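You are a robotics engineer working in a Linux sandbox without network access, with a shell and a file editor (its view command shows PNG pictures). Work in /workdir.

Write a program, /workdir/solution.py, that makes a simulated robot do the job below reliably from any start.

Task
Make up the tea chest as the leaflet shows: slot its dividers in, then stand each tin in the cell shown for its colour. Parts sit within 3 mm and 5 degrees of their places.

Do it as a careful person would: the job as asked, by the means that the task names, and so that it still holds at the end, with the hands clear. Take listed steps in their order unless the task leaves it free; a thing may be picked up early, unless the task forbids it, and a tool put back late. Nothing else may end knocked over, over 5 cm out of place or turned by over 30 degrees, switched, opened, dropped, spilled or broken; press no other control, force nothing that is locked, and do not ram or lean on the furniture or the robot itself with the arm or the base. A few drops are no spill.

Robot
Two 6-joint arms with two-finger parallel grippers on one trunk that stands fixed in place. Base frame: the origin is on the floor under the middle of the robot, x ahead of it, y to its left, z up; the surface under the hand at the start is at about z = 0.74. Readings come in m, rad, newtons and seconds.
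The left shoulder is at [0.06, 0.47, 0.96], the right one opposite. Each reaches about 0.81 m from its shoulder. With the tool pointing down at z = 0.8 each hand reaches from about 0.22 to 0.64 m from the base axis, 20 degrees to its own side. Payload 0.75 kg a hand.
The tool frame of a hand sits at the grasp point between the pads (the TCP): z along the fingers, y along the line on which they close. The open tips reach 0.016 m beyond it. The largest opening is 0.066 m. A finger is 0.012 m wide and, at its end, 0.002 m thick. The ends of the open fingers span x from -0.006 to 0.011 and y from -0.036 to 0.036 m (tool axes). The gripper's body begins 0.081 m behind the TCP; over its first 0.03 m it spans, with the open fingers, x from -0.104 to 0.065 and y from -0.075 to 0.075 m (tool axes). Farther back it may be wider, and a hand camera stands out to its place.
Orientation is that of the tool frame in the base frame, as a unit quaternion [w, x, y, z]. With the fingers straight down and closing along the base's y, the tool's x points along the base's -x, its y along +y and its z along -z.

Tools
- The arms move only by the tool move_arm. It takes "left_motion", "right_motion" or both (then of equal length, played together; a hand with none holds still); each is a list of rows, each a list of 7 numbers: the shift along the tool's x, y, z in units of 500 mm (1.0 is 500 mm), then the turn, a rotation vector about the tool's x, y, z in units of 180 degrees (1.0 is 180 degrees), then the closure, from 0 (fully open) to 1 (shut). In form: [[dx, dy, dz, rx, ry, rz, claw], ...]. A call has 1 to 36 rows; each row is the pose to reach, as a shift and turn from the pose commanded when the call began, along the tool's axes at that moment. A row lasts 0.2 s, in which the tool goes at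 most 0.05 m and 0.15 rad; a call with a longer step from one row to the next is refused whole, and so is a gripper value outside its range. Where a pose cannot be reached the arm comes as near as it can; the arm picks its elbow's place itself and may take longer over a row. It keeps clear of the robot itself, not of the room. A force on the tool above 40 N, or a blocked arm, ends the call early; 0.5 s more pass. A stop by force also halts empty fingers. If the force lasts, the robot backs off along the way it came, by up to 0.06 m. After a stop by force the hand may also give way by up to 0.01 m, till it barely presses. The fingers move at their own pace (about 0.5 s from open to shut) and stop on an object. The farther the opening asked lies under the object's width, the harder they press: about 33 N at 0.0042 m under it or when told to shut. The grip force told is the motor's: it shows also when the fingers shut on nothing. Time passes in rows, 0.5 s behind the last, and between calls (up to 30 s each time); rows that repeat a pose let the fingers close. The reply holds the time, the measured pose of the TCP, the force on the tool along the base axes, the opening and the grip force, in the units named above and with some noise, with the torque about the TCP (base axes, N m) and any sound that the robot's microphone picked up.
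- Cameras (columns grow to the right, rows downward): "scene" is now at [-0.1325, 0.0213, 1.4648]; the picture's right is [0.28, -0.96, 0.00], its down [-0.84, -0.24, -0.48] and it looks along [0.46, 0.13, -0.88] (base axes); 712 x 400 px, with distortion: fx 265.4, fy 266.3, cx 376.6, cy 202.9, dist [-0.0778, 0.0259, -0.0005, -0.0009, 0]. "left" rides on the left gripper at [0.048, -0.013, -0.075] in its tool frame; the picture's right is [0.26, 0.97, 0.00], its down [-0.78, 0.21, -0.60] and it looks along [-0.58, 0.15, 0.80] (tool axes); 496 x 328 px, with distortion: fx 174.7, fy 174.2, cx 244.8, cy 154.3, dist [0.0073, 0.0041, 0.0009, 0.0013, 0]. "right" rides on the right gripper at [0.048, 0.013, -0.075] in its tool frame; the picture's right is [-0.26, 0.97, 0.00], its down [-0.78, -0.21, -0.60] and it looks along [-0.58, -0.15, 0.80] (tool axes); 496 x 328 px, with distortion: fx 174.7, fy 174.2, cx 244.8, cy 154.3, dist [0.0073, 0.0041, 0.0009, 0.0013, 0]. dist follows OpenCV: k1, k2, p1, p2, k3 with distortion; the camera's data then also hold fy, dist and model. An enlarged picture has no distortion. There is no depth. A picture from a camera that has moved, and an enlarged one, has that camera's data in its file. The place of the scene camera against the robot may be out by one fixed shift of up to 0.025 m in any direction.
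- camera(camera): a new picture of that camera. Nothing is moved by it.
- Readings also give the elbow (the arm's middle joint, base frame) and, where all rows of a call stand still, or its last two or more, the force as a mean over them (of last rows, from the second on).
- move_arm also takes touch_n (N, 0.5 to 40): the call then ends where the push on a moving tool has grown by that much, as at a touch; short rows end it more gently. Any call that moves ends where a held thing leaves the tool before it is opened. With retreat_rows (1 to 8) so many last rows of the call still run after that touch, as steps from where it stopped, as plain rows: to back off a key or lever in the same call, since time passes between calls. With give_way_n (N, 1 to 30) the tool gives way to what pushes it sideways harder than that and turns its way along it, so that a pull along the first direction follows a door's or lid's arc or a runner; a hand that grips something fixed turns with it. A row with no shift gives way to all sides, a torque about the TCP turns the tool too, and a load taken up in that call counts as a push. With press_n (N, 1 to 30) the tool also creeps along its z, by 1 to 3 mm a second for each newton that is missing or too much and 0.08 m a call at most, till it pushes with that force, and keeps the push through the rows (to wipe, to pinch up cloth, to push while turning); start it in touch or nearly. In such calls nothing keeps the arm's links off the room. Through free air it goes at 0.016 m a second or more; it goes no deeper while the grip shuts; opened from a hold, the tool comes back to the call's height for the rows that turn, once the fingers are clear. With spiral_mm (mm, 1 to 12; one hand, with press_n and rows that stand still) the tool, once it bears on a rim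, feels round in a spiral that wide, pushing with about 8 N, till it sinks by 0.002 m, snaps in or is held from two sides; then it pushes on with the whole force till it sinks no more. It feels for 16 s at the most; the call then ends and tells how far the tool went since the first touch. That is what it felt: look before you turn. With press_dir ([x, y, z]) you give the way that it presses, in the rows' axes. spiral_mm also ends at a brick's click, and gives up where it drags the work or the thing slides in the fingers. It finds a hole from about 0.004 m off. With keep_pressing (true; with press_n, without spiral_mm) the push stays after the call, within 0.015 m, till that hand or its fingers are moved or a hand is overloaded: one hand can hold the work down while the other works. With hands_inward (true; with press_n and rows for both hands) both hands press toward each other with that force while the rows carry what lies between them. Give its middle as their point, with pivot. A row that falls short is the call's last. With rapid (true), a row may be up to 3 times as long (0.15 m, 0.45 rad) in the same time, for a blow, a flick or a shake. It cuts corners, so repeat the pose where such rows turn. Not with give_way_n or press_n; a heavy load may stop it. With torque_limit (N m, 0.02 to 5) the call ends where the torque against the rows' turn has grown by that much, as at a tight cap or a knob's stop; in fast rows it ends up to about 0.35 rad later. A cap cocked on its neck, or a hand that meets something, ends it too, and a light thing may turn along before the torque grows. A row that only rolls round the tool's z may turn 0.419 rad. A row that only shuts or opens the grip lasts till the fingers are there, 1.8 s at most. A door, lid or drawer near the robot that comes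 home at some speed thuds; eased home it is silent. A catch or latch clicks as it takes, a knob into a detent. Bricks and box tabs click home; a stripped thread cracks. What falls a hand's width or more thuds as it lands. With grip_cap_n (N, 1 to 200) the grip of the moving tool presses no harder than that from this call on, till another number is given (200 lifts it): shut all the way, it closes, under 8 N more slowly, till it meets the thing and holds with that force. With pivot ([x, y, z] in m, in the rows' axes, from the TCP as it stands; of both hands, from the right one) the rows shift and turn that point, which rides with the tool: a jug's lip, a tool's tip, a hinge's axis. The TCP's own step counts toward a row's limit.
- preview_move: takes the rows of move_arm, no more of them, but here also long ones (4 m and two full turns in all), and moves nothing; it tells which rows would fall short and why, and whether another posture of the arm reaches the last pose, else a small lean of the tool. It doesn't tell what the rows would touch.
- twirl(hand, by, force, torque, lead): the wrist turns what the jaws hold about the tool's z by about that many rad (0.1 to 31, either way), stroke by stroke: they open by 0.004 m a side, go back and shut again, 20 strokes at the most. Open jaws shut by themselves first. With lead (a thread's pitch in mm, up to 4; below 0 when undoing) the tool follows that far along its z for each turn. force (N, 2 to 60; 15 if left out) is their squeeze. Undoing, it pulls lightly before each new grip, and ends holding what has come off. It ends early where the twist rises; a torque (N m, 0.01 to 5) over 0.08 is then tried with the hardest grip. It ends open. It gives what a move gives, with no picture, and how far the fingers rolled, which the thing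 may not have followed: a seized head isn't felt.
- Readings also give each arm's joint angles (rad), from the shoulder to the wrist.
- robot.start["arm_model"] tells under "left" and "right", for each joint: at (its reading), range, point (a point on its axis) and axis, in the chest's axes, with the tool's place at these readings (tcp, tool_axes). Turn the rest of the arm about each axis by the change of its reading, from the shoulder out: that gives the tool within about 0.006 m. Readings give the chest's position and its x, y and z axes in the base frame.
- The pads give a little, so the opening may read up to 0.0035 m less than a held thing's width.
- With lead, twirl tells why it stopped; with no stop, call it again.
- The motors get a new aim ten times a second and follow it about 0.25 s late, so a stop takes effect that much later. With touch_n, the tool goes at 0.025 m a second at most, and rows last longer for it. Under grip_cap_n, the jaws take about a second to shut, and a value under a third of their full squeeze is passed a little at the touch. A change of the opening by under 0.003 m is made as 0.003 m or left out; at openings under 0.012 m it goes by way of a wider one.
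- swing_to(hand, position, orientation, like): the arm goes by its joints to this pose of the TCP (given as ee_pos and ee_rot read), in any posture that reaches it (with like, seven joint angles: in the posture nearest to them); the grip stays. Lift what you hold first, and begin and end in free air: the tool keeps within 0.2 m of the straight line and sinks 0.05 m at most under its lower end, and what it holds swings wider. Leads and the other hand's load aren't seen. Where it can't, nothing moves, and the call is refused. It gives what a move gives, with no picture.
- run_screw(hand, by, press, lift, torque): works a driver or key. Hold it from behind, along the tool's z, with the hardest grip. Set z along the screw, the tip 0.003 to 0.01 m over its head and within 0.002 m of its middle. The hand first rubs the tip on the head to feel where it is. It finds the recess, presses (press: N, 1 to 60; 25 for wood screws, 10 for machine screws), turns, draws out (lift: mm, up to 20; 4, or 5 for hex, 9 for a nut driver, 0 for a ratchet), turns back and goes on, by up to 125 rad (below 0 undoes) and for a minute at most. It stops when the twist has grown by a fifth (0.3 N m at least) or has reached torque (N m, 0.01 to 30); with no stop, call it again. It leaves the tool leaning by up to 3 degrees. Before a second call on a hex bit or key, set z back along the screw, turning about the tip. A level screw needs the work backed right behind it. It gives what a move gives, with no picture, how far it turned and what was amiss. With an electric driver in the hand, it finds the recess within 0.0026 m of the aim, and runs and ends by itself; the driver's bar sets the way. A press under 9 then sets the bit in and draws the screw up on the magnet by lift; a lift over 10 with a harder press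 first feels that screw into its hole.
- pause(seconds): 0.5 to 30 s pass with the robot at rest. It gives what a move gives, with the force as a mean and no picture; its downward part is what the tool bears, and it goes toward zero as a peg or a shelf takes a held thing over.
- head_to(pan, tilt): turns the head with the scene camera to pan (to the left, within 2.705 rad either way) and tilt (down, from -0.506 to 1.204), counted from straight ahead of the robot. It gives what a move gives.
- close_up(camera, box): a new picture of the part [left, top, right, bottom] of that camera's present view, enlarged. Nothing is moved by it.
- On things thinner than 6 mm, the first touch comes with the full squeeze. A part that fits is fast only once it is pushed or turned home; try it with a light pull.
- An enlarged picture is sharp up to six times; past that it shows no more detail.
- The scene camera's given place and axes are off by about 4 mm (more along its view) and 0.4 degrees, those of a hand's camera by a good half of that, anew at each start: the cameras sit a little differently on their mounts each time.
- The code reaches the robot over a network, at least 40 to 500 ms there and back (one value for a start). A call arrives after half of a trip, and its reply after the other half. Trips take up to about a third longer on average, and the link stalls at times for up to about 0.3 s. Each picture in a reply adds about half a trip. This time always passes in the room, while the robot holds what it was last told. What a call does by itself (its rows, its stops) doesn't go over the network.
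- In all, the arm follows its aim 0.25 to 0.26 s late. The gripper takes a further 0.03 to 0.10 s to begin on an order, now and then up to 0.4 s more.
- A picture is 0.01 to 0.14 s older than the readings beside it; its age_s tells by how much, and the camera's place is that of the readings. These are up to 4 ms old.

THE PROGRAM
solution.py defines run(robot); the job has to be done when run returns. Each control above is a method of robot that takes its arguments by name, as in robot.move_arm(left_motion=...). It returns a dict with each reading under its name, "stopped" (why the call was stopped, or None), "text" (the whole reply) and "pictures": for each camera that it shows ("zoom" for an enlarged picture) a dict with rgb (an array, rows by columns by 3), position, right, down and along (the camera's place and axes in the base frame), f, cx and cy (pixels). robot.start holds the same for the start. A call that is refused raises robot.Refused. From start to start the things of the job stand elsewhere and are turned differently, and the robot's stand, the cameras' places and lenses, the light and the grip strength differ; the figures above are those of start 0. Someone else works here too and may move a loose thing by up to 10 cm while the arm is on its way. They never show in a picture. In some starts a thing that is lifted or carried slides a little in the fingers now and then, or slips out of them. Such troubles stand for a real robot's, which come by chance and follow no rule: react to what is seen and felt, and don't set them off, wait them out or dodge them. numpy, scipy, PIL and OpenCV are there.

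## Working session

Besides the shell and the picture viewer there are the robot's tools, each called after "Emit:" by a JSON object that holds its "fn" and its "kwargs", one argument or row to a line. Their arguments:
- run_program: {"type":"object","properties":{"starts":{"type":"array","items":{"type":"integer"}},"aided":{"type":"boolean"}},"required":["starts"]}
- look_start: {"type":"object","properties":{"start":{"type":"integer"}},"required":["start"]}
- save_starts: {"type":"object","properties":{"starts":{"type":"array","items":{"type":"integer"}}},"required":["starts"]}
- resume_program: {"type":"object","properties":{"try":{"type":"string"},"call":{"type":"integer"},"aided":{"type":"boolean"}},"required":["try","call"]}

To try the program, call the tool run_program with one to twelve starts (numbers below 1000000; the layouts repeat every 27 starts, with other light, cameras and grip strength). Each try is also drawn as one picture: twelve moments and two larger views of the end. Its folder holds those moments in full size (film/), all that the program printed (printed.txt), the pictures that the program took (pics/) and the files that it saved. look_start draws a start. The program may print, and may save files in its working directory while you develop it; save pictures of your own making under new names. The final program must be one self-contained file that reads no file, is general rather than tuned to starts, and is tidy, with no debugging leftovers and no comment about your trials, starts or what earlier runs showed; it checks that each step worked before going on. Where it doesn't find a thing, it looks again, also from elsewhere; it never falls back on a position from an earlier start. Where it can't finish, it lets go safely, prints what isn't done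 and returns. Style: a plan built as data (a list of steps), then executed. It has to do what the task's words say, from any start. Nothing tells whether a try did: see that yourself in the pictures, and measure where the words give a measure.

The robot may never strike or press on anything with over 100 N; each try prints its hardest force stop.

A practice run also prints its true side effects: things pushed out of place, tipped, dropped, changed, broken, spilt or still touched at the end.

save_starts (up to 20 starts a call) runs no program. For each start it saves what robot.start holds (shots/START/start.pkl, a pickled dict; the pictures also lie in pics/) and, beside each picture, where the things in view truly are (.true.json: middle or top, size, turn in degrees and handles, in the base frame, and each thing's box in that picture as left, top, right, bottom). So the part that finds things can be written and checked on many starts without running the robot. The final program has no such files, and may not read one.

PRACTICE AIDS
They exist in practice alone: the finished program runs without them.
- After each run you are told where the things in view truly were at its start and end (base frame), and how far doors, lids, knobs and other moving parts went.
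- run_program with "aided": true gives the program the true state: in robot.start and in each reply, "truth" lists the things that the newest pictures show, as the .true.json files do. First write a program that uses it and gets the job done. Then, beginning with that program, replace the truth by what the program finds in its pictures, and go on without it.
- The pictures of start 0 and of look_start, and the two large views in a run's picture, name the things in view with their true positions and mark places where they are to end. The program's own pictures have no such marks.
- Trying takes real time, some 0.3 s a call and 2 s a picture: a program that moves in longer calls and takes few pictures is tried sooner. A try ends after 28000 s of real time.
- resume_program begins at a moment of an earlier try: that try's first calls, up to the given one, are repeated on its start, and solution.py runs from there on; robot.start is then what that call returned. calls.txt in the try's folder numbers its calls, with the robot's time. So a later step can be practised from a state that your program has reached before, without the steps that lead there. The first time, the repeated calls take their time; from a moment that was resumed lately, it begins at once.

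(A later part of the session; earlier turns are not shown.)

```bash
cd /workdir && cat src/d_arm.py src/e_survey.py
```

```text
# ---------------------------------------------------------------- arms

class Chain:
    """The six joints of one arm."""

    def __init__(self, model, trunk):
        self.real = real = [i for i, axis in enumerate(model["axis"]) if np.linalg.norm(axis) > 0.5]
        self.home, self.limits = np.array(model["at"])[real], np.array(model["range"])[real]
        self.points = trunk(np.array(model["point"])[real])
        self.axes = unit(np.array(model["axis"])[real]) @ trunk.R.T
        self.tool = trunk @ Pose(model["tcp"], Rotation.from_matrix(np.transpose(model["tool_axes"])).as_matrix())
        self.shoulder = self.points[1]
        self.wrist = self.tool.inv()(self.points[4])

    def forward(self, q):
        """The tool's pose and its Jacobian."""
        R, t = np.eye(3), np.zeros(3)
        points, axes = np.empty((6, 3)), np.empty((6, 3))
        for i in range(6):
            points[i], axes[i] = R @ self.points[i] + t, R @ self.axes[i]
            step = turn(axes[i] * (q[i] - self.home[i]))
            R, t = step @ R, step @ (t - points[i]) + points[i]
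        tool = Pose(t, R) @ self.tool
        return tool, np.vstack([np.cross(axes, tool.p - points).T, axes.T])

    def inverse(self, goal, near=None):
        """Joint angles for a pose, found from those given or from the start's posture."""
        q = self.guess(goal) if near is None else np.array(near, float)
        for _ in range(25):
            tool, jacobian = self.forward(q)
            miss = np.r_[goal.p - tool.p, turn_vector(goal.R @ tool.R.T)]
            if np.abs(miss).max() < 2e-6:
                break
            step = np.linalg.solve(jacobian.T @ jacobian + 1e-7 * np.eye(6), jacobian.T @ miss)
            q += step * min(1.0, 0.4 / np.abs(step).max())
        if near is None:
            q[5] = wrap(q[5])
        return q

    def guess(self, goal):
        q = self.home.copy()
        here, there = self.points[4] - self.shoulder, goal(self.wrist) - self.shoulder
        q[0] += wrap(np.arctan2(there[1], there[0]) - np.arctan2(here[1], here[0])) * self.axes[0, 2]
        rest = self.forward(q)[0].R.T @ goal.R
        q[5] += np.arctan2(rest[1, 0] - rest[0, 1], rest[0, 0] + rest[1, 1]) * (self.axes[5] @ self.tool.R[:, 2])
        return q

    def stretch(self, goal):
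        return np.linalg.norm(goal(self.wrist) - self.shoulder)


def finger_outline(opening):
    """Points on the fingertips' outline as their own camera sees it, and points just inside them."""
    edge, inner = [], []
    for side in (-1, 1):
        tip, root = finger_sections(opening, side)[:2]
        for a, b, count in ((tip[3], root[3], 14), (tip[0], root[0], 14), (tip[0], tip[2], 3)):
            points = np.linspace(a, b, count + 2)[1:-1]
            edge.append(np.stack([points, points + MM * unit(b - a)], 1))
            inner += [(tip.mean(0) + root.mean(0)) / 2] * count
    return np.vstack(edge), np.array(inner)


MOUNTS = {"left": Pose((0.0477, -0.0127, -0.0747), turn((-0.54377, -0.41822, 1.26341))),
          "right": Pose((0.0477, 0.0127, -0.0747), turn((-0.44843, -0.58231, 1.75917)))}
REACH = 0.592

# How far a joint's command has to lead it, in rad: a fixed part, and a part per metre of the tool's lever on it.
SAG = np.array([[0, 3, -5, 0, 0, 0], [0, 45, 17, 40, 35, 0]]) * 0.001
FRICTION = np.array([[5, 2.5, 6, 3, 2, 5.5], [0, 22, 10, 0, 0, 0]]) * 0.001


class Arm:
    """One arm with its hand and camera. Poses are true ones: the readings' errors are taken out."""

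    def __init__(self, robot, side):
        self.robot, self.side = robot, side
        trunk = Pose(robot.start["chest position"], np.transpose(robot.start["chest axes"]))
        self.chain = Chain(robot.start["arm_model"][side], trunk)
        self.rest = Pose(self.chain.shoulder + [0.19, np.copysign(0.08, self.chain.shoulder[1]), 0.12], hand_axes(0))
        self.mount, self.offsets = MOUNTS[side], np.zeros(6)
        self.q, self.aim, self.adrift, self.resting = self.chain.home, self.chain.home, True, False
        self.sag, self.friction = SAG[0], FRICTION[0]
        self.claw, self.opening = 0.0, WIDEST
        self.held, self.hold, self.lifted, self.last_view = None, None, None, None

    @property
    def tool(self):
        return self.chain.forward(self.q + self.offsets)[0]

    def read(self, reply):
        quaternion = np.roll(reply[self.side + "_ee_rot"], -1)
        pose = Pose(reply[self.side + "_ee_pos"], Rotation.from_quat(quaternion).as_matrix())
        self.q = self.chain.inverse(pose, np.array(reply[self.side + "_joint angles"])[self.chain.real])
        self.opening = reply[self.side + "_opening"]

    def look(self, points=None):
        """A picture from the hand's camera; with points, an enlarged one of them."""
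        if points is None:
            view = self.last_view = View(self.robot.camera(camera=self.side)["pictures"][self.side])
        else:
            box = self.last_view.box((self.last_view.pose @ (self.tool @ self.mount).inv())(points))
            view = View(self.robot.close_up(camera=self.side, box=box)["pictures"]["zoom"])
        self.q = self.chain.inverse(view.pose @ MOUNTS[self.side].inv(), self.q)
        view.pose = self.tool @ self.mount
        view.blank_fingers(self.tool, self.opening, 0.012)
        return view

    def facing(self, point, heading, slant, distance):
        """The pose in which the camera has a point in clear view, slant counted from straight down."""
        R = hand_axes(heading, slant - 17 * DEG)
        return Pose(point - distance * hand_axes(heading, slant)[:, 2] - R @ self.mount.p, R)

    def find_mount(self, view):
        """Works out where the camera sits from the outline of its own fingers."""
        edge, inner = (self.tool(points) for points in finger_outline(self.opening))
        pixels = view.project(edge)
        normal = unit(pixels[:, 1] - pixels[:, 0])[:, ::-1] * [-1, 1]
        normal *= np.sign(((pixels[:, 0] - view.project(inner)) * normal).sum(1))[:, None]
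        grey, best = view.smooth.mean(2), np.zeros(3)
        lattice = np.stack(np.meshgrid(*[np.arange(-10, 11)] * 3), -1).reshape(-1, 3) * [1, 1, 2] @ view.pose.R.T
        for step, probe, full in ((0.7 * MM, 1.5, 40), (0.12 * MM, 0.8, 120)):
            shifts = best + lattice * step
            pixels = view.project(edge[:, 0] - shifts[:, None])
            rise = view.sample(pixels + probe * normal, grey) - view.sample(pixels - probe * normal, grey)
            best = shifts[np.tanh(rise / full).mean(1).argmax()]
        self.mount = self.mount.shifted(best @ self.tool.R)
        view.pose = self.tool @ self.mount

    def strain(self, goal, margin=1.0):
        """How awkward a pose is for the arm; infinite where it is not in reach with that share of a margin."""
        stretch = self.chain.stretch(goal)
        if not 0.2 < stretch < REACH + 0.008 * (1 - margin):
            return np.inf
        q = self.chain.inverse(goal)
        spare = np.minimum(q - self.chain.limits[:, 0], self.chain.limits[:, 1] - q)
        if (spare < margin * np.array([0.1, 0.04, 0.1, 0.3, 0.1, 0.3])).any() or q[4] < 0.1 + 0.14 * margin:
            return np.inf
        return (max(stretch - 0.5, 0) / 0.06) ** 2 + 0.12 * q[5] ** 2 + 0.5 * q[3] ** 2 + 20 * max(0.5 - q[4], 0) ** 2

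    def send(self, aims):
        """Commands the joints through these angles, in as few calls as the rows allow."""
        while aims:
            back, rows = self.chain.forward(self.aim)[0].inv(), []
            for aim in aims[:36]:
                step = back @ self.chain.forward(aim)[0]
                if rows and np.linalg.norm(turn_vector(step.R)) > 2.6:
                    break
                rows.append([*(step.p / 0.5), *(turn_vector(step.R) / np.pi), self.claw])
            reply = self.robot.move_arm(**{self.side + "_motion": np.array(rows).tolist()})
            self.aim, aims, self.resting = aims[len(rows) - 1], aims[len(rows):], False
            self.read(reply)
            if reply["stopped"] or np.abs(self.aim - self.q).max() > 0.15:
                self.aim, self.adrift = self.q, True
                raise Trouble(f"the {self.side} arm was stopped: {reply['stopped']}")

    def play(self, path, free=True):
        """Takes the joints along a path, each commanded ahead by what its friction holds it back."""
        at, mark, lead, aims = self.q, self.q, self.aim - self.q, []
        way = np.zeros(6)
        for q in path:
            moving = np.abs(q - mark) > 0.0012
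            way, mark = np.where(moving, np.sign(q - mark), way), np.where(moving, q, mark)
            lever = self.chain.forward(q)[1][2]
            edge = self.sag + SAG[1] * lever + way * np.maximum(self.friction + FRICTION[1] * np.abs(lever), 0)
            wanted = np.where(moving & (np.abs(lead - edge) > 0.004), edge, lead)
            if np.abs(wanted - lead).max() > 0.008 and np.abs(q - at).max() < 0.04:
                aims.append(at + wanted)
            at, lead = q, wanted
            aims.append(at + lead)
        self.send(aims)
        if free and not self.adrift:
            surprise = np.abs(way) * np.clip(self.aim - self.q - edge, -0.008, 0.008)
            self.sag, self.friction = self.sag + 0.15 * surprise, self.friction + 0.08 * way * surprise

    def follow(self, *goals, pace=0.012, free=True):
        """Moves the tool in straight lines through the goals."""
        here, q, path = self.tool, self.q + self.offsets, []
        for goal in goals:
            far, angle = here.gap(goal)
            count = int(max(far / pace, angle / min(4 * pace, 0.1))) + 1
            for k in range(1, count + 1):
                q = self.chain.inverse(here.towards(goal, k / count), q)
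                path.append(q - self.offsets)
            here = goal
        self.play(path, free)

    def route(self, start, goal):
        """Poses along the straight line to a goal, the hand turning the way that the wrist can."""
        first, last = self.chain.inverse(start), self.chain.inverse(goal)
        count = int(max(start.gap(goal)[0] / 0.035, np.abs(last - first)[[0, 3, 4, 5]].sum() / 0.11)) + 1
        return [Pose(start.p + share * (goal.p - start.p), self.chain.forward(first + share * (last - first))[0].R)
                for share in np.arange(1, count + 1) / count]

    def travel(self, goal):
        self.follow(*self.route(self.tool, goal), pace=0.04)

    def grip(self, opening):
        self.claw = 1 - opening / WIDEST
        self.send([self.aim] * 2)

    def grips(self, width):
        return max(width - 0.005, 0.0015) < self.opening < width + 0.0015

    def park(self):
        """Takes the arm out of the way; a swing by the joints pins down what is commanded."""
        if not self.resting and self.aim is not self.chain.home:
            self.travel(self.rest)
        if self.adrift:
            quaternion = np.roll(Rotation.from_matrix(self.rest.R).as_quat(), 1)
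            self.aim = self.chain.inverse(self.rest)
            self.read(self.robot.swing_to(hand=self.side, position=self.rest.p.tolist(), orientation=quaternion.tolist()))
        self.adrift, self.resting = False, True
# ---------------------------------------------------------------- finding things by their colours

GRID_STEP = 0.003
GRID = np.stack(np.meshgrid(np.arange(0.09, 0.90, GRID_STEP), np.arange(-0.63, 0.66, GRID_STEP), [TABLE],
                            indexing="ij"), -1)[:, :, 0]
PALETTE = {"grey": GREY, "bamboo": BAMBOO, "walnut": WALNUT, "slate": SLATE, **TIN_COLOURS}
PANEL_MIDDLE, PANEL_SCALE = np.array([0.1353, 0.063, 0]), 0.55

Found = namedtuple("Found", "score pose")


def tone(colour):
    """Redness and blueness against green, and brightness, as logarithms."""
    level = np.log(colour)
    return np.stack([level[..., 0] - level[..., 1], level[..., 2] - level[..., 1], level[..., 1]], -1)


def unlikeness(tones, colour):
    """How far the tones are from a colour in light or shade, in squared likely deviations."""
    wanted = tone(np.array(colour))
    strength, hue = np.linalg.norm(wanted[:2]), np.arctan2(wanted[1], wanted[0])
    off = tones[..., :2] - wanted[:2]
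    along = off @ [np.cos(hue), np.sin(hue)] / (0.022 + 0.27 * strength)
    across = off @ [-np.sin(hue), np.cos(hue)] / (0.022 + 0.09 * strength)
    shade = 0.08 if colour == GREY else 0.25
    return along ** 2 + across ** 2 + ((tones[..., 2] - wanted[2] + shade) / (0.15 + shade)) ** 2


def frame(half_x, half_y, height):
    """Points round a rectangle."""
    return np.array([(x * half_x, y * half_y, height) for x in np.linspace(-1, 1, 7) for y in np.linspace(-1, 1, 4)
                     if abs(x) == 1 or abs(y) == 1])


class Survey:
    """Looks for things on the table in one picture."""

    def __init__(self, view):
        self.view = view
        table = view.project(GRID[60:190:4, 40:390:4].reshape(-1, 3))
        white = np.median(view.sample(table[view.shows(table)]), axis=0)
        self.tones = tone((view.smooth + 4) / (white + 4))
        odds = {name: np.exp(-0.5 * unlikeness(self.tones, colour)) for name, colour in PALETTE.items()}
        total = sum(odds.values()) + 0.002
        self.shares = {name: odd / total for name, odd in odds.items()}
        self.shares["black"] = self.shares["black"] + 0.5 * self.shares["slate"]
        self.shares["ink"] = 1 - self.shares["grey"]
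        self.pixels = {}

    def share(self, name, points):
        """How much of these points shows that colour."""
        return self.view.sample(self.view.project(points), self.shares[name].astype(np.float32)).mean()

    def scan(self, name, inside, outside, yaws=(0.0,), allowed=True):
        """The place where that colour shows at the inside points and not at the outside ones."""
        image = (self.shares[name] * self.view.clear).astype(np.float32)
        points = np.vstack([inside, outside])
        weights = np.r_[np.full(len(inside), 1 / len(inside)), np.full(len(outside), -1 / len(outside))]
        heights = np.round(points[:, 2] / 0.002).astype(int)
        layers = {}
        for height in set(heights):
            if height not in self.pixels:
                self.pixels[height] = self.view.project(GRID + Z * height * 0.002).astype(np.float32)
            layers[height] = np.pad(cv2.remap(image, self.pixels[height], None, cv2.INTER_LINEAR), 100)
        best = Found(-1.0, None)
        for yaw in yaws:
            total = np.zeros(GRID.shape[:2], np.float32)
            steps = np.round(points @ turn(Z * yaw).T / GRID_STEP).astype(int) + 100
            for (i, j, _), height, weight in zip(steps, heights, weights):
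                total += np.float32(weight) * layers[height][i:i + len(total), j:j + total.shape[1]]
            total = cv2.GaussianBlur(total, (0, 0), 0.8) * allowed
            index = np.unravel_index(total.argmax(), total.shape)
            if total[index] > best.score:
                best = Found(total[index], Pose(GRID[index], turn(Z * yaw)))
        return best

    def chest(self):
        a, b = CHEST_L / 2, CHEST_W / 2
        inside = np.vstack([frame(a - 0.005, b - 0.005, height) for height in (RIM, 0.004)])
        outside = np.vstack([frame(a + 0.007, b + 0.007, height) for height in (RIM, 0)])
        return self.scan("bamboo", inside, outside, np.arange(0, 180, 3) * DEG)

    def stand(self, dividers):
        inside, outside = [], []
        for shape, pose in dividers:
            half = shape.length / 2
            inside.append(pose([(x * (half - 0.005), 0, z) for x in np.linspace(-1, 1, 6) for z in (0.022, 0.034)]))
            outside.append(pose([(x * (half + 0.009), 0, z) for x in (-1, 1) for z in (0.022, 0.034)]))
            outside.append(pose([(x * half, 0, BOARD_H + 0.006) for x in (-0.8, 0, 0.8)]))
        return self.scan("walnut", np.vstack(inside), np.vstack(outside), np.arange(0, 360, 4) * DEG)

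    def tin(self, colour, allowed):
        inside = np.vstack([ring(0.017, TIN_H), ring(0.013, 0.044, 4), ring(0.013, 0.022, 4), ring(0.013, 0.004, 4)])
        return self.scan(colour, inside, ring(0.033, TIN_H, 12), allowed=allowed)

    def leaflet(self):
        a, b = PANEL_SCALE * CHEST_L / 2, PANEL_SCALE * CHEST_W / 2
        figures = [(x + dx, y - dx / 3, 0) for x, y in ((-0.136, 0.192), (-0.136, 0.075), (0, 0.066))
                   for dx in (-0.033, 0, 0.033)]
        paper = [(x, y, 0) for x in (-0.206, -0.071) for y in (0.075, 0.11, 0.16, 0.22)]
        inside = np.vstack([PANEL_MIDDLE + frame(a - 0.004, b - 0.004, 0), figures])
        outside = np.vstack([PANEL_MIDDLE + frame(a + 0.006, b + 0.006, 0), paper])
        return self.scan("ink", SHEET(inside), SHEET(outside), np.arange(-140, -39, 2.5) * DEG)

    def layout(self, leaflet):
        """The colour that the leaflet's view from above shows in each cell, and how well they all match."""
        discs = [leaflet(SHEET(PANEL_MIDDLE + PANEL_SCALE * cell + ring(0.005, 0))) for cell in CELLS]
        tones = np.median(self.view.sample(self.view.project(discs), self.tones.astype(np.float32)), axis=1)
        inks = np.array([tone(np.array(colour)) for colour in TIN_COLOURS.values()]) - [0, 0, 0.35]
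        misses = np.linalg.norm((tones[:, None] - inks) * [1, 0.6, 0.4], axis=2)
        cells, chosen = linear_sum_assignment(misses)
        return [list(TIN_COLOURS)[k] for k in chosen], misses[cells, chosen].max()
```

```bash
cd /workdir && cat src/f_plan.py dev/trace.py dev/dbg.py dev/fuse.py dev/sum.sh dev/ctx.sh dev/ed.py
```

```text
# ---------------------------------------------------------------- choosing grasps

Hold = namedtuple("Hold", "pose cost")
Leg = namedtuple("Leg", "cost arm hold source target")
Handling = namedtuple("Handling", "holds spins width pick_opening release_opening")

LEANS = np.array([0, 10, 20, 29, 37, 46, 57, 68]) * DEG
CARRY = FLOOR + TIN_H + 0.014


def hold_at(point, lean, cost=0.0, heading=0.0):
    """A part's pose in the tool frame with the pads at that point of it."""
    R = hand_axes(heading, lean)
    return Hold(Pose(point - R @ PAD, R).inv(), cost + (lean / (20 * DEG)) ** 2)


def divider_handling(offsets):
    holds = [hold_at(np.array([x, 0, BOARD_H - 0.009]), lean, cost) for x, cost in offsets for lean in LEANS[:5]]
    return Handling(holds, (0, np.pi), BOARD_T, 0.024, 0.016)


def chest_handling():
    x, y, z = (CHEST_L - WALL) / 2, (CHEST_W - WALL) / 2, RIM - 0.011
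    walls = [((k * PITCH, side * y, z), 0, abs(k) / 2) for k in (-1.5, -0.5, 0.5, 1.5) for side in (-1, 1)]
    walls += [((side * x, k * PITCH, z), np.pi / 2, 1) for k in (-0.5, 0.5) for side in (-1, 1)]
    holds = [hold_at(np.array(point), lean, cost, heading + back)
             for point, heading, cost in walls for back in (0, np.pi) for lean in LEANS[:3]]
    return Handling(holds, (0,), WALL + MM, 0.028, 0.024)


TIN_HANDLING = Handling([hold_at(Z * (TIN_H - 0.014), lean) for lean in LEANS], np.arange(24) * 15 * DEG,
                        2 * TIN_R, WIDEST, 0.054)
HANDLING = {LONG: divider_handling([(-0.015, 0), (0.015, 0), (-0.035, 0.7), (0.035, 0.7)]),
            SHORT: divider_handling([(-0.022, 0), (0.024, 0.2), (-0.038, 0.7), (0.038, 0.7)]),
            CHEST: chest_handling(), **dict.fromkeys(TINS.values(), TIN_HANDLING)}


def spun(pose, angle):
    return pose @ Pose(R=turn(Z * angle))


def carried(pose):
    """The pose of a part lifted to where it passes over everything."""
    return pose.shifted(Z * (TABLE + CARRY - pose.p[2]))


def stance(arm, pose, hold, spins, opening, obstacles, margin=1.0):
    """The easiest of a part's like poses for the arm to hold it in, with its cost."""
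    best, points = (np.inf, None), hand_points(opening)
    options = [spun(pose, spin) for spin in spins]
    for option in sorted(options, key=lambda option: arm.chain.stretch(option @ hold.inv())):
        low, high = option @ hold.inv(), carried(option) @ hold.inv()
        cost = arm.strain(high, margin)
        if cost < best[0] and np.isfinite(arm.strain(low, margin)):
            room = min(clearance(tool(points), obstacles) for tool in (low.shifted(Z * 0.004 * (1 - margin)), high))
            if room > MM and cost + 4 * MM / room < best[0]:
                best = cost + 4 * MM / room, option
    return best


def best_leg(arms, shape, source, target, obstacles, contents=()):
    """The easiest way for one arm to take a part, with its contents, from source to target."""
    handling, best = HANDLING[shape], Leg(np.inf, None, None, None, None)
    for hold in sorted(handling.holds, key=lambda hold: hold.cost):
        if contents and clearance((source @ hold.pose.inv())(hand_points(handling.pick_opening)), contents) < 0.003:
            continue
        for arm in arms:
            if hold.cost < best.cost:
                taking, start = stance(arm, source, hold.pose, handling.spins, handling.pick_opening, obstacles)
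                if hold.cost + taking < best.cost:
                    leaving, end = stance(arm, target, hold.pose, handling.spins, handling.release_opening, obstacles)
                    if hold.cost + taking + leaving < best.cost:
                        best = Leg(hold.cost + taking + leaving, arm, hold.pose, start, end)
    return best


def free_spots(arms, near, obstacles, count=3):
    """Clear places on the table that these arms reach with ease."""
    spots = GRID[40:170:5, 60:380:5].reshape(-1, 3)
    room = np.min([shape.distance(pose.inv()(spots + Z * height))
                   for shape, pose in obstacles for height in (0.015, 0.06)], axis=0)
    far = np.max([np.linalg.norm((spots - arm.chain.shoulder)[:, :2], axis=1) for arm in arms], axis=0)
    cost = np.maximum(far, 0.5) + 0.15 * np.linalg.norm(spots - near, axis=1) - 0.7 * np.minimum(room, 0.075)
    chosen = []
    for k in np.argsort(cost):
        if room[k] > TIN_R + 0.02 and all(np.linalg.norm(spots[k] - spot.p) > 0.06 for spot in chosen):
            chosen.append(Pose(spots[k]))
        if len(chosen) == count:
            break
    return chosen


def first_leg(arms, shape, source, target, obstacles):
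    """The way straight to the target or, where that is too hard, the way to a stop on the table."""
    best = best_leg(arms, shape, source, target, obstacles)
    if best.cost > 5.5 and isinstance(shape, Tin):
        for first in arms:
            for second in arms:
                for spot in free_spots((first, second), target.p, obstacles):
                    leg = best_leg([first], shape, source, spot, obstacles)
                    if leg.cost + 2 < best.cost:
                        total = leg.cost + 2 + best_leg([second], shape, spot, target, obstacles).cost
                        best = leg._replace(cost=total) if total < best.cost else best
    return best


def hardship(arms, shape, place, chests):
    """For each pose of the chest, how hard the place in it is to reach."""
    handling = HANDLING[shape]
    spins = (np.arange(4) * 90 + [[30], [45], [60]]).ravel() * DEG if isinstance(shape, Tin) else handling.spins
    raised = place.shifted(Z * (CARRY - place.p[2]))
    wrists = np.array([(spun(raised, spin) @ hold.pose.inv())(arms[0].chain.wrist)
                       for hold in handling.holds for spin in spins])
    costs = np.repeat([hold.cost for hold in handling.holds], len(spins))
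    shoulders = np.array([[chest.inv()(arm.chain.shoulder) for arm in arms] for chest in chests])
    stretch = np.linalg.norm(shoulders[:, :, None] - wrists, axis=3)
    total = costs + (np.maximum(stretch - 0.5, 0) / 0.06) ** 2 + np.maximum(stretch - REACH + 0.004, 0) / 0.002
    return total.min((1, 2))


def chest_shift(arms, chest, tasks, contents, obstacles):
    """A short way to draw the chest to where all tasks (arms, shape, place) are within easy reach."""
    steps = np.arange(-8, 9) * 0.014
    moves = np.stack(np.meshgrid(steps, steps, np.arange(-6, 7) * 8 * DEG), -1).reshape(-1, 3)
    chests = [chest.turned(Z * angle).shifted((dx, dy, 0)) for dx, dy, angle in moves]
    far, angle = np.hypot(moves[:, 0], moves[:, 1]), np.abs(moves[:, 2])
    cost = far / 0.015 + angle / (12 * DEG) + 10 * ((far > 0.045) | (angle > 25 * DEG))
    for hands, shape, place in tasks:
        hard = hardship(hands, shape, place, chests)
        cost += 0.2 * hard + 3 * np.maximum(hard - (4 if isinstance(shape, Tin) else 2), 0)
    staying = cost[len(cost) // 2]
    shell = np.vstack([box_points(np.array([-CHEST_L, CHEST_L, -CHEST_W, CHEST_W, z, z]) / 2, 0.008) for z in (0.03, 0.08)])
    room = min(0.012, clearance(chest(shell), obstacles) - MM)
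    for k in np.argsort(cost)[:600]:
        way = [chest.towards(chests[k], share) for share in np.linspace(0.15, 1, 7)]
        if cost[k] < staying and all(clearance(pose(shell), obstacles) > room for pose in way):
            leg = best_leg(arms, CHEST, chest, chests[k], obstacles, contents)
            if leg.arm and all(clearance((pose @ leg.hold.inv())(hand_points(WALL)), obstacles) > 0.004 for pose in way):
                return leg
    return None
import pickle as _pk, traceback as _tb, os as _os, time as _time
np.set_printoptions(precision=2, suppress=True, linewidth=200)
_LOG = []; _F = None; _N = [0]; _T = [0, 0]; _MOVES = []; _TR = [[]]
def _say(*a):
    print(f'[{_N[0]} {_T[0]:.0f}s]', *a, file=_F, flush=True)
class _Proxy:
    def __init__(s, r): s.r = r; s.start = r.start; s.Refused = r.Refused
    def __getattr__(s, n):
        def f(**k):
            _N[0] += 1
            r = getattr(s.r, n)(**k); _T[0] = r.get('time_s', _T[0])
            _LOG.append((n, k, {a: b for a, b in r.items() if a != 'pictures'}))
            if r.get('truth'): _TR[0] = r['truth']
            if r.get('stopped'): _say('STOPPED', n, r['stopped'])
            if 'sound' in r.get('text', '').lower() or 'heard' in r.get('text', '').lower(): _say('SOUND', [l for l in r['text'].split('\n') if 'sound' in l.lower() or 'heard' in l.lower()])
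            return r
        return f
def _overlay(v, movers, others):
    sc = 2
    im = (255 * (cv2.resize(v.rgb, None, fx=sc, fy=sc, interpolation=cv2.INTER_CUBIC) / 255) ** .8).astype(np.uint8)
    cs, _ = cv2.findContours(cv2.resize(v.clear, None, fx=sc, fy=sc, interpolation=cv2.INTER_NEAREST), cv2.RETR_LIST, cv2.CHAIN_APPROX_NONE)
    cv2.drawContours(im, cs, -1, (255, 0, 255), 1)
    for u in visible_edges(v, movers, others, 3.0)[1]:
        cv2.circle(im, (int(((u[0] + .5) * sc - .5) * 8), int(((u[1] + .5) * sc - .5) * 8)), 6, (0, 255, 0), -1, cv2.LINE_AA, 3)
    return im
_NAMES = {id(v): k for k, v in dict(TINS, chest=CHEST, stand=STAND, long=LONG, short=SHORT, plate=PLATE.shape, leaflet=LEAFLET).items()}
_run0 = Fitter.run
def _frun(s, *a, **k):
    f = _run0(s, *a, **k); p = s.movers[0].pose; sh = s.movers[0].shape
    nm = _NAMES[id(sh)]
    _T[1] += 1
    mv = [Body(b.shape, f.move @ b.pose) for b in s.movers]; ot = s.others + [Body(b.shape, f.move @ b.pose) for b in s.riders]
    for i, v in enumerate(s.views): cv2.imwrite(f'fit_{_T[1]:03d}_{i}.jpg', _overlay(v, mv, ot)[..., ::-1], [1, 88])
    _nm = lambda bs: [(_NAMES[id(b.shape)], b.pose.p, b.pose.R) for b in bs]
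    _pk.dump(dict(views=[dict(png=cv2.imencode('.png', v.rgb)[1], clear=cv2.imencode('.png', v.clear)[1], p=v.pose.p, R=v.pose.R, f=v.f, c=v.c, dist=v.dist) for v in s.views],
                  movers=_nm(s.movers), others=_nm(s.others), riders=_nm(s.riders), freedoms=s.freedoms, k=k), open(f'fit_{_T[1]:03d}.pkl', 'wb'))
    sd = np.sqrt(np.diag(f.spread)) * [1e3, 1e3, 1e3, 57.3, 57.3, 57.3] if f.spread is not None else None
    _say(f'  fit{_T[1]} {nm} v{len(s.views)} sc {f.score:.2f} n {f.count} d', (f.move(p.p) - p.p) @ p.R * 1e3, turn_vector(f.move.R) @ p.R / DEG, 'sd', sd)
    return f
Fitter.run = _frun
_play0 = Arm.play
def _play(s, path, free=True):
    q0, l0 = s.q.copy(), (s.sag.copy(), s.friction.copy())
    _play0(s, path, free)
    _MOVES.append((s.side, q0, np.array(path), s.aim.copy(), s.q.copy(), free, s.held, l0))
    g = s.chain.forward(path[-1] + s.offsets)[0]; t = s.tool
    _say(f'    {s.side[0]} n{len(path)} {"free" if free else "cont"} err', (t.p - g.p) * 1e3, turn_vector(t.R @ g.R.T) / DEG, 'dq', np.round((s.q - path[-1]) * 1e3, 1), 'z %.1f op %.1f' % ((t.p[2] - TABLE) * 1e3, s.opening * 1e3))
Arm.play = _play
def _wrap(cls, n):
    f0 = getattr(cls, n)
    def f(s, *a, **k):
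        _say(n.upper(), *[x if isinstance(x, str) else getattr(x, 'side', '') if not isinstance(x, Leg) else f'{x.arm.side} cost {x.cost:.1f} lean {np.degrees(np.arccos(min(1,-x.hold.R[2,2]))):.0f} grip {x.hold.inv()(PAD)*1e3}' for x in a])
        try: r = f0(s, *a, **k)
        except Trouble as e:
            if not hasattr(e, 'said'): _say('TROUBLE', e); e.said = 1
            raise
        if n == 'take_bearings': _say('offsets', [a.offsets * 1e3 for a in s.arms], 'mounts', [(a.mount.p - MOUNTS[a.side].p) * 1e3 for a in s.arms], 'chest', s.chest.p * 1e3, s.chest.yaw / DEG, 'shift', s.scene_shift * 1e3)
        if n == 'observe':
            h = a[0].hold; _say('hold: pad in part', h.inv()(PAD) * 1e3, 'lat', round(h(h.inv()(PAD) * [1, 0, 1])[1] * 1e3, 2), 'roll,yaw', h.R[[2, 0], 1] / DEG, 'lean', round(np.arctan2(h.R[0, 2], -h.R[2, 2]) / DEG, 2))
            for t in _TR[0]:
                if a[0].held.split()[-2] in t['name'] and t['centre'][2] > .79: _say('   truth', t['centre'], t['yaw'], t['tilt'], 'mine', (a[0].tool @ h)(SHAPES[a[0].held].centre) * 1e3)
        if n == 'survey':
            for t in _TR[0]: _say('   truth', t['name'], t['centre'], t['yaw'], t['tilt'])
            _say('   mine chest', s.chest.p * 1e3, round(s.chest.yaw / DEG, 1), {k: (b.pose.p * 1e3).round().astype(int).tolist() for k, b in s.loose.items()})
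        if n == 'observe' and a[0].held in DIVIDERS:
            pl = r @ s.places[a[0].held]; P = a[0].tool @ a[0].hold
            if P.R[:, 0] @ pl.R[:, 0] < 0: pl = spun(pl, np.pi)
            c = X * np.sign(a[0].hold.inv()(PAD)[0]) * SHAPES[a[0].held].length / 2; e = (pl.inv() @ P)([c, -c])
            f = lambda v: 'gap %.1f lat %.1f depth %.1f' % ((abs(c[0]) + .0005 - abs(v[0])) * 1e3, v[1] * 1e3, (BOARD_H - v[2]) * 1e3)
            _say('ENDS near', f(e[0]), '| far', f(e[1]))
        if n == 'reconcile': _say('miss', round(r, 2))
        return r
    setattr(cls, n, f)
for _n in 'take_bearings read_leaflet reconcile survey take observe enter press_home slot lower set_down confirm let_go recover shift_chest put_in'.split():
    if hasattr(Job, _n): _wrap(Job, _n)
_real_run = run
def run(robot):
    global _F
    _F = open('trace.txt', 'w'); t0 = _time.time()
    try: _real_run(_Proxy(robot))
    except Exception:
        _say(_tb.format_exc()); print(_tb.format_exc()[-300:])
    finally:
        _say('END real', round(_time.time() - t0)); _pk.dump((_LOG, _MOVES), open('log2.pkl', 'wb'))
import sys,glob,pickle,json,os
import numpy as np, cv2
sys.path.insert(0,'/workdir/dev')
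from mont import mont
np.set_printoptions(precision=2,suppress=True,linewidth=200)
_src=''.join(open(f).read() for f in sorted(glob.glob('/workdir/src/*.py')))
open('/tmp/_sol.py','w').write(_src)
exec(compile(_src,'/tmp/_sol.py','exec'))
def qpose(r,h):
    q=r[h+'_ee_rot']; return Pose(r[h+'_ee_pos'],Rotation.from_quat([q[1],q[2],q[3],q[0]]).as_matrix())
def overlay(v,movers,others=(),sc=2,im=None,col=(0,255,0),gamma=1):
    if im is None:
        im=(255*(cv2.resize(v.rgb,None,fx=sc,fy=sc,interpolation=cv2.INTER_CUBIC)/255)**gamma).astype(np.uint8)
        cs,_=cv2.findContours(cv2.resize(v.clear,None,fx=sc,fy=sc,interpolation=cv2.INTER_NEAREST),cv2.RETR_LIST,cv2.CHAIN_APPROX_NONE)
        cv2.drawContours(im,cs,-1,(255,0,255),1)
    if len(movers):
        for u in visible_edges(v,movers,others,3.0)[1]:
            cv2.circle(im,(int(((u[0]+.5)*sc-.5)*8),int(((u[1]+.5)*sc-.5)*8)),6,col,-1,cv2.LINE_AA,3)
    return im

def truth_bodies(truth):
    out={}
    k=0
    for t in truth:
        n=t['name'];c=t['centre'];y=t['yaw']*DEG
        if 'chest' in n: out['chest']=Body(CHEST,on_table(*c[:2],y))
        elif 'stand' in n: out['stand']=Body(STAND,on_table(*c[:2],y))
        elif 'long' in n: out['long']=Body(LONG,on_table(*c[:2],y,c[2]-.76))
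        elif 'short' in n: out[f'short{k}']=Body(SHORT,on_table(*c[:2],y,c[2]-.76));k+=1
        elif 'tin' in n and n.split()[0] in TINS: out[n.split()[0]]=Body(TINS[n.split()[0]],on_table(*c[:2]))
    return out

BYNAME=dict(TINS, chest=CHEST, stand=STAND, long=LONG, short=SHORT, plate=PLATE.shape, leaflet=LEAFLET)
def load_fit(run,k):
    d=pickle.load(open(f'/workdir/runs/{run}/fit_{k:03d}.pkl','rb')); vs=[]
    for v in d['views']:
        w=View(dict(rgb=cv2.imdecode(v['png'],-1),position=v['p'],right=v['R'][:,0],down=v['R'][:,1],along=v['R'][:,2],f=v['f'][0],fy=v['f'][1],cx=v['c'][0],cy=v['c'][1],dist=v['dist'])); w.clear=cv2.imdecode(v['clear'],-1); vs.append(w)
    B=lambda L:[Body(BYNAME[n],Pose(p,R)) for n,p,R in L]
    f=Fitter(vs,B(d['movers']),d['freedoms'],B(d['others']),B(d['riders'])); f.freedoms=d['freedoms']; f.k=d['k']; return f
def load_pic(p):
    j=json.load(open(p+'.json')); j['rgb']=cv2.imread(p+'.png')[...,::-1].copy(); return View(j)
import sys,re; sys.path.insert(0,'/workdir/dev')
from dbg import *
def raw(f):
    F=f.freedoms.copy(); F[:,:3]-=np.cross(F[:,3:],f.about); return F
def cases():
  for r in sorted(glob.glob('/workdir/runs/02[45]_*')):
    run=r.split('/')[-1]; L=open(r+'/trace.txt').read().split('\n'); log,_=pickle.load(open(r+'/log2.pkl','rb'))
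    for i,l in enumerate(L):
        m=re.match(r'\[(\d+) .*fit(\d+) (\w+) v2',l)
        if m and m[3] in TINS and 'hold' in L[i+1] and 'OBSERVE' in L[i-3] and any('LOWER' in x for x in L[i-7:i]):
            c=int(m[1]); tr=[x[2]['truth'] for x in log[:c] if x[2].get('truth') and x[0]=='move_arm'][-1]
            t=[t for t in tr if t['name'].startswith(m[3]+' tea')]; ch=[t for t in tr if 'chest' in t['name']]
            if t and ch: yield run,int(m[2]),np.array(t[0]['centre']),on_table(*ch[0]['centre'][:2],ch[0]['yaw']*DEG)
if __name__=='__main__':
  out=[]
  for run,k,tc,tch in cases():
    f0,f1,f2=(load_fit(run,j) for j in (k-2,k-1,k))
    r0,r1=f0.run(),f1.run(); chest=r0.move@f0.movers[0].pose
    shape,p0=f2.movers[0]; scene,own=f2.views; true=tch.inv()(tc)
    rel=lambda c,p:(c.inv()(p(shape.centre))-true)*1e3
    res=[rel(chest,f2.run().move@p0)]
    Fp=raw(f2); ro=Fitter([own],[Body(shape,p0)],Fp,f2.others).run(); p1=ro.move@p0; res.append(rel(chest,p1))
    eye=own.pose.p; ray=unit(chest.p-eye)
    for floor in (0,1):
        Fc=np.vstack([r0.narrow(raw(f0)),floor*slides(X*.5*MM,Y*.5*MM,ray*1.2*MM)]); P1=np.vstack([ro.narrow(Fp),floor*slides(*np.eye(3)*.3*MM)])
        D=np.block([[P1,P1*0],[Fc*0,Fc]]); Fv=r1.narrow(raw(f1))
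        rs=Fitter([scene],[Body(shape,p1)],np.vstack([D[:,:6]-D[:,6:],Fv]),f2.others).run()
        ch=rs.amounts[:len(D)]@D; res.append(rel(twisted(chest,ch[6:]),twisted(p1,ch[:6])))
    out.append(res)
    if np.abs(res).max()>2.2: print(run,k,*res,'sc %.2f %.2f n%d'%(ro.score,rs.score,rs.count))
  out=np.array(out); print(len(out)); print(out.mean(0)); print(np.sqrt((out**2).mean(0)))
#!/bin/sh
# dev/sum.sh RUNPREFIX : troubles of each try
for d in /workdir/runs/$1*; do echo "== $(basename $d) $(tail -1 $d/trace.txt)"; grep -E "TROUBLE|STOPPED|SOUND|Error|REFUSED" $d/trace.txt | cut -c1-170; done
#!/bin/sh
# ctx.sh RUN PATTERN BEFORE AFTER [k-th match]
f=/workdir/runs/$1/trace.txt; n=$(grep -n -E "$2" $f | sed -n "${5:-1}p" | cut -d: -f1); s=$((n-$3)); [ $s -lt 1 ] && s=1
sed -n "$s,$((n+$4))p" $f | grep -v "   truth [a-z]" | sed 's/ sd \[.*//; s/  */ /g' | cut -c1-${W:-170}
def sub(f,a,b,n=1):
    s=open(f).read(); assert s.count(a)>=1,(f,a); open(f,'w').write(s.replace(a,b,n))
def cut(f,a,b,new):
    s=open(f).read(); i=s.index(a); j=s.index(b,i) if b else len(s); open(f,'w').write(s[:i]+new+s[j:])
A,B,C,D,E,P,G=['/workdir/src/'+n+'.py' for n in 'a_head b_shapes c_vision d_arm e_survey f_plan g_job'.split()]
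```

```bash
cd /workdir && sed -n 1,270p src/g_job.py
```

```text
# ---------------------------------------------------------------- the job

WORK_AREA = box_points(np.array([0.17, 0.72, -0.55, 0.55, TABLE, TABLE + TIN_H]), 1)
LEAFLET_AREA = box_points(np.array([0.58, 0.85, -0.42, 0.52, TABLE, TABLE + 0.28]), 1)
DIVIDERS = ("long divider", "first short divider", "second short divider", "third short divider")
DIVIDER_PLACES = [Pose(Z * FLOOR)] + [Pose((x, 0, FLOOR), turn(Z * np.pi / 2)) for x in (-PITCH, 0, PITCH)]
SHAPES = {"chest": CHEST, **{name: body.shape for name, body in zip(DIVIDERS, RACKED)},
          **{colour + " tin": shape for colour, shape in TINS.items()}}
AHEAD = (0.0, 0.9)


def level(pose, height=0.0):
    return on_table(pose.p[0], pose.p[1], pose.yaw, height)


def squared(hold):
    """A part's pose in the tool frame, brought into the plane between the pads."""
    hold = hold.turned(np.cross(hold.R[:, 1], Y) * np.sign(hold.R[1, 1]), PAD)
    return hold.shifted(-Y * hold.p[1])


def match(name, views, movers, freedoms, others=(), riders=(), least=0.42):
    """The fit of these bodies to the pictures; trouble if they don't show there."""
    fit = Fitter(views, movers, freedoms, others, riders).run()
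    if fit.score < least or fit.count < 20:
        raise Trouble(f"the {name} is not where it was expected")
    return fit


class Job:
    """What is known of the table, and the things that can be done on it."""

    def __init__(self, robot):
        self.robot = robot
        self.arms = [Arm(robot, "left"), Arm(robot, "right")]
        self.scene_shift, self.wide = np.zeros(3), None
        self.chest = None
        self.loose, self.fitted, self.places = {}, {}, dict(zip(DIVIDERS, DIVIDER_PLACES))
        self.head = None

    # ------------------------------------------------------------ what stands where

    def inside(self, chest, kind=object):
        return [Body(shape, chest @ pose) for shape, pose in self.fitted.values() if isinstance(shape, kind)]

    def others(self, *but):
        return [body for name, body in self.loose.items() if name not in but] + [PLATE]

    def everything(self, *but):
        return self.others(*but) + [Body(CHEST, self.chest)] + self.inside(self.chest)

    def turn_head(self, pan, tilt):
        if self.head != (pan, tilt):
            self.robot.head_to(pan=pan, tilt=tilt)
            self.head, self.wide = (pan, tilt), View(self.robot.camera(camera="scene")["pictures"]["scene"])

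    def overhead(self, points):
        """An enlarged picture of these points from the scene camera, without the robot's own parts."""
        box = self.wide.box(points - self.scene_shift)
        view = View(self.robot.close_up(camera="scene", box=box)["pictures"]["zoom"], Pose(self.scene_shift))
        view.blank(box_points(np.array([0, 0.18, -0.6, 0.6, 0.83, 0.835]), 1))
        for arm in self.arms:
            if not arm.resting:
                view.blank_hand(arm.tool, arm.opening)
        return view

    def find_chest(self, survey):
        """The chest as the scene camera sees it, turned the way that it was last known to be."""
        found, eye = survey.chest(), survey.view.pose.p
        if found.score < 0.12:
            raise Trouble("the chest is not in view")
        pose = found.pose
        if self.chest is not None and abs(wrap(pose.yaw - self.chest.yaw)) > np.pi / 2:
            pose = spun(pose, np.pi)
        depth = 0.02 if self.chest is None else 0.002
        freedoms = np.vstack([anywhere(pose.p, 0.005, 0.3 * DEG), swivels(pose.p, Z * 2 * DEG),
                              slides(unit(pose.p - eye) * depth)])
        return match("chest", [survey.view], [Body(CHEST, pose)], freedoms, riders=self.inside(pose)).move @ pose

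    def clear_view(self):
        for arm in self.arms:
            if arm.held:
                arm.travel(arm.lifted)
            else:
                arm.park()
        self.turn_head(*AHEAD)
        return Survey(self.overhead(WORK_AREA))

    def survey(self):
        """Finds the chest and everything that is not in it yet."""
        survey = self.clear_view()
        self.chest = level(self.find_chest(survey))
        held = [arm.held for arm in self.arms]
        if any(held):
            return
        racked = {name: body for name, body in zip(DIVIDERS, RACKED) if name not in [*self.fitted, *held]}
        if racked:
            found = survey.stand(racked.values())
            if found.score < 0.25:
                raise Trouble("the dividers are not in view")
            self.loose["stand"] = Body(STAND, found.pose)
            self.loose.update({name: Body(shape, found.pose @ pose) for name, (shape, pose) in racked.items()})
        leaflet = self.loose["leaflet"].pose
        allowed = LEAFLET.distance(leaflet.inv()(GRID.reshape(-1, 3))).reshape(GRID.shape[:2]) > 0.018
        for colour, shape in TINS.items():
            name = colour + " tin"
            if name not in [*self.fitted, *held]:
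                found = survey.tin(colour, allowed)
                if found.score < 0.2:
                    raise Trouble(f"the {name} is not in view")
                self.loose[name] = Body(shape, found.pose)

    def read_leaflet(self):
        self.clear_view()
        survey = Survey(self.overhead(LEAFLET_AREA))
        found = survey.leaflet()
        layout, miss = survey.layout(found.pose)
        if found.score < 0.3 or miss > 0.55:
            raise Trouble("the leaflet cannot be read")
        self.loose["leaflet"] = Body(LEAFLET, found.pose)
        self.places.update({colour + " tin": Pose(cell + Z * FLOOR) for colour, cell in zip(layout, CELLS)})

    # ------------------------------------------------------------ getting the hands' bearings

    def viewpoints(self, arm):
        """Poses from which a hand's camera has the chest in full view from different sides."""
        away = self.chest.p - arm.chain.shoulder
        for swing, slant in ((-40, 35), (0, 12), (45, 35), (0, 48)):
            for extra in range(0, 40, 4):
                heading = np.arctan2(away[1], away[0]) + swing * DEG
                angle = (slant + extra) * DEG
                pose = arm.facing(self.chest.p + Z * 0.03, heading, angle, 0.2 / np.cos(angle))
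                if arm.strain(pose) < 3 and pose.p[0] > 0.16:
                    yield pose
                    break

    def label_side(self, view, chest):
        """Evidence that the label is on the chest's -y wall (above 0) or on its +y wall (below 0)."""
        evidence = 0.0
        for side in (-1, 1):
            points = chest([(x, side * CHEST_W / 2, 0.026) for x in (-0.08, -0.06, 0.06, 0.08, -0.03, -0.01, 0.01, 0.03)])
            pixels, rays = view.project(points), unit(points - view.pose.p)
            reach = cast(view.pose.p, rays, [Body(CHEST, chest)] + self.others())[0]
            seen = view.shows(pixels) & (reach > np.linalg.norm(points - view.pose.p, axis=1) - 0.002)
            if -side * (rays @ chest.R[:, 1]).mean() > 0.2 and seen[:4].sum() > 1 and seen[4:].sum() > 2:
                redness = tone(view.sample(pixels) + 4)[:, 0]
                greener = np.median(redness[:4][seen[:4]]) - np.median(redness[4:][seen[4:]])
                evidence -= side * np.clip(greener / 0.12 - 1, -1, 1)
        return evidence

    def take_bearings(self):
        """Looks at the chest with all cameras, and works out their errors and those of the joints' readings."""
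        self.chest, self.scene_shift = None, np.zeros(3)
        survey = self.clear_view()
        first = self.find_chest(survey)
        self.chest, sights = level(first), []
        evidence = self.label_side(survey.view, first)
        for arm in self.arms:
            for pose in list(self.viewpoints(arm)):
                arm.travel(pose)
                view = arm.look()
                known = sum(sight[0] is arm for sight in sights)
                if not known:
                    arm.find_mount(view)
                roll = swivels(arm.tool.p, arm.tool.R[:, 2] * (1.5 if known else 5) * DEG)
                freedoms = np.vstack([anywhere(arm.tool.p, 0.004 if known else 0.01, 1.3 * DEG), roll])
                fit = Fitter([view], [Body(CHEST, self.chest)], freedoms).run(seeds=500, keep=6)
                if fit.score > 0.55 and fit.count > 100:
                    evidence += self.label_side(view, fit.move @ self.chest)
                    sights.append((arm, arm.q, arm.tool.inv() @ fit.move @ self.chest))
                    self.reconcile(first, sights)
            arm.park()
        if any(sum(sight[0] is arm for sight in sights) < 2 for arm in self.arms) or self.reconcile(first, sights) > 3:
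            raise Trouble("the hands' cameras do not agree on where the chest is")
        if abs(evidence) < 0.5:
            raise Trouble("the chest's label is not in view")
        self.scene_shift = self.chest.p - first.p
        self.chest = spun(self.chest, 0 if evidence > 0 else np.pi)

    def reconcile(self, first, sights):
        """Sets the joints' offsets and the chest's pose that suit all sights best; gives the worst miss."""
        likely = np.tile([0.01, 0.01, 0.01, 0.025, 0.025, 0.08], 2)

        def misses(x):
            chest, out = on_table(*x[12:]), []
            for arm, q, in_hand in sights:
                seen = arm.chain.forward(q + x[:12].reshape(2, 6)[self.arms.index(arm)])[0] @ in_hand
                out += [(seen.p - chest.p) / (0.6 * MM), turn_vector(seen.R @ chest.R.T) / (0.25 * DEG)]
            return np.r_[x[:12] / likely, (x[12:14] - first.p[:2]) / 0.015, wrap(x[14] - first.yaw) / (0.6 * DEG),
                         np.concatenate(out)]

        start = np.r_[self.arms[0].offsets, self.arms[1].offsets, self.chest.p[:2], self.chest.yaw]
        result = least_squares(misses, start, x_scale=0.01)
        self.arms[0].offsets, self.arms[1].offsets = result.x[:12].reshape(2, 6)
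        self.chest = on_table(*result.x[12:])
        return np.abs(result.fun[15:]).max()

    # ------------------------------------------------------------ taking and carrying

    def go(self, arm, goal):
        """Brings one arm to a pose over the table, the other one being out of the way."""
        for other in self.arms:
            if other is not arm:
                other.park()
        points, leaflet = hand_points(WIDEST), [self.loose["leaflet"]]
        if any(clearance(pose(points), leaflet) < 0.004 for pose in arm.route(arm.tool, goal)[:-1]):
            for end in (arm.tool, goal):
                arm.travel(end.shifted(leaflet[0].pose.R[:, 1] * -0.07))
        arm.travel(goal)

    def sight_loose(self, arm, name):
        """Where the hand's camera sees a part that stands on the table or in the stand."""
        view, (shape, pose) = arm.look(), self.loose[name]
        blur = anywhere(arm.tool.p, 1.2 * MM, 0.3 * DEG)
        if isinstance(shape, Tin):
            freedoms = np.vstack([blur, slides(X * 0.008, Y * 0.008)])
            return match(name, [view], [Body(shape, pose)], freedoms, self.everything(name), least=0.3).move @ pose
        group = ["stand"] + [other for other in DIVIDERS if other in self.loose]
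        freedoms = np.vstack([blur, along_table(self.loose["stand"].pose.p, 0.006, 2 * DEG)])
        move = match("stand", [view], [self.loose[n] for n in group], freedoms, self.everything(*group)).move
        for member in group:
            shape, pose = self.loose[member]
            self.loose[member] = Body(shape, level(move @ pose, pose.p[2] - TABLE))
            if member == name:
                part = Body(shape, move @ pose)
        along, across, _ = part.pose.R.T
        freedoms = np.vstack([slides(along * 2 * MM, across * 0.4 * MM), swivels(part.pose.p, along * 1.5 * DEG, Z * 0.4 * DEG)])
        return match(name, [view], [part], freedoms, self.everything(name)).move @ part.pose

    def close_on(self, arm, name, part, hold):
        """Brings the fingers down round a part and shuts them."""
        opening, goal = HANDLING[SHAPES[name]].pick_opening, part @ hold.inv()
        if opening < WIDEST:
            arm.grip(opening)
        arm.follow(goal.shifted(Z * 0.035), goal.shifted(Z * 0.02), pace=0.01)
        arm.follow(goal.shifted(Z * 0.006), pace=0.005)
        arm.follow(goal, pace=0.003)
        miss = arm.tool.p - goal.p
        if miss[2] > 0.006 or np.hypot(*miss[:2]) > 0.006:
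            raise Trouble(f"the fingers did not get round the {name}")
        arm.grip(0.0)
        arm.held, arm.hold = name, arm.tool.inv() @ part
        self.check_grip(arm)

    def hover(self, leg):
        leg.arm.claw = 0.0
        self.go(leg.arm, carried(leg.source).shifted(Z * -0.025) @ leg.hold.inv())

    def take(self, name, leg):
        arm = leg.arm
        self.loose[name] = Body(SHAPES[name], leg.source)
        self.hover(leg)
        self.close_on(arm, name, self.sight_loose(arm, name), leg.hold)
        del self.loose[name]
        arm.hold = squared(arm.hold)
        arm.lifted = arm.tool.shifted(Z * (TABLE + CARRY - (arm.tool @ arm.hold).p[2]))
        arm.follow(arm.tool.shifted(Z * 0.02), pace=0.004, free=False)
        arm.follow(arm.lifted)
        self.check_grip(arm)

    def shift_chest(self):
        """Draws the chest along the table to where the places still empty can be reached."""
        tasks = []
        for name, place in self.places.items():
            if name not in self.fitted:
                shape, source = self.loose[name]
                hands = [arm for arm in self.arms if name not in DIVIDERS or
                         hardship([arm], shape, Pose(), [source])[0] < 3]
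                tasks.append((hands or self.arms, shape, place))
        if all(hardship(*task, [self.chest])[0] < (6 if isinstance(task[1], Tin) else 3.5) for task in tasks):
```

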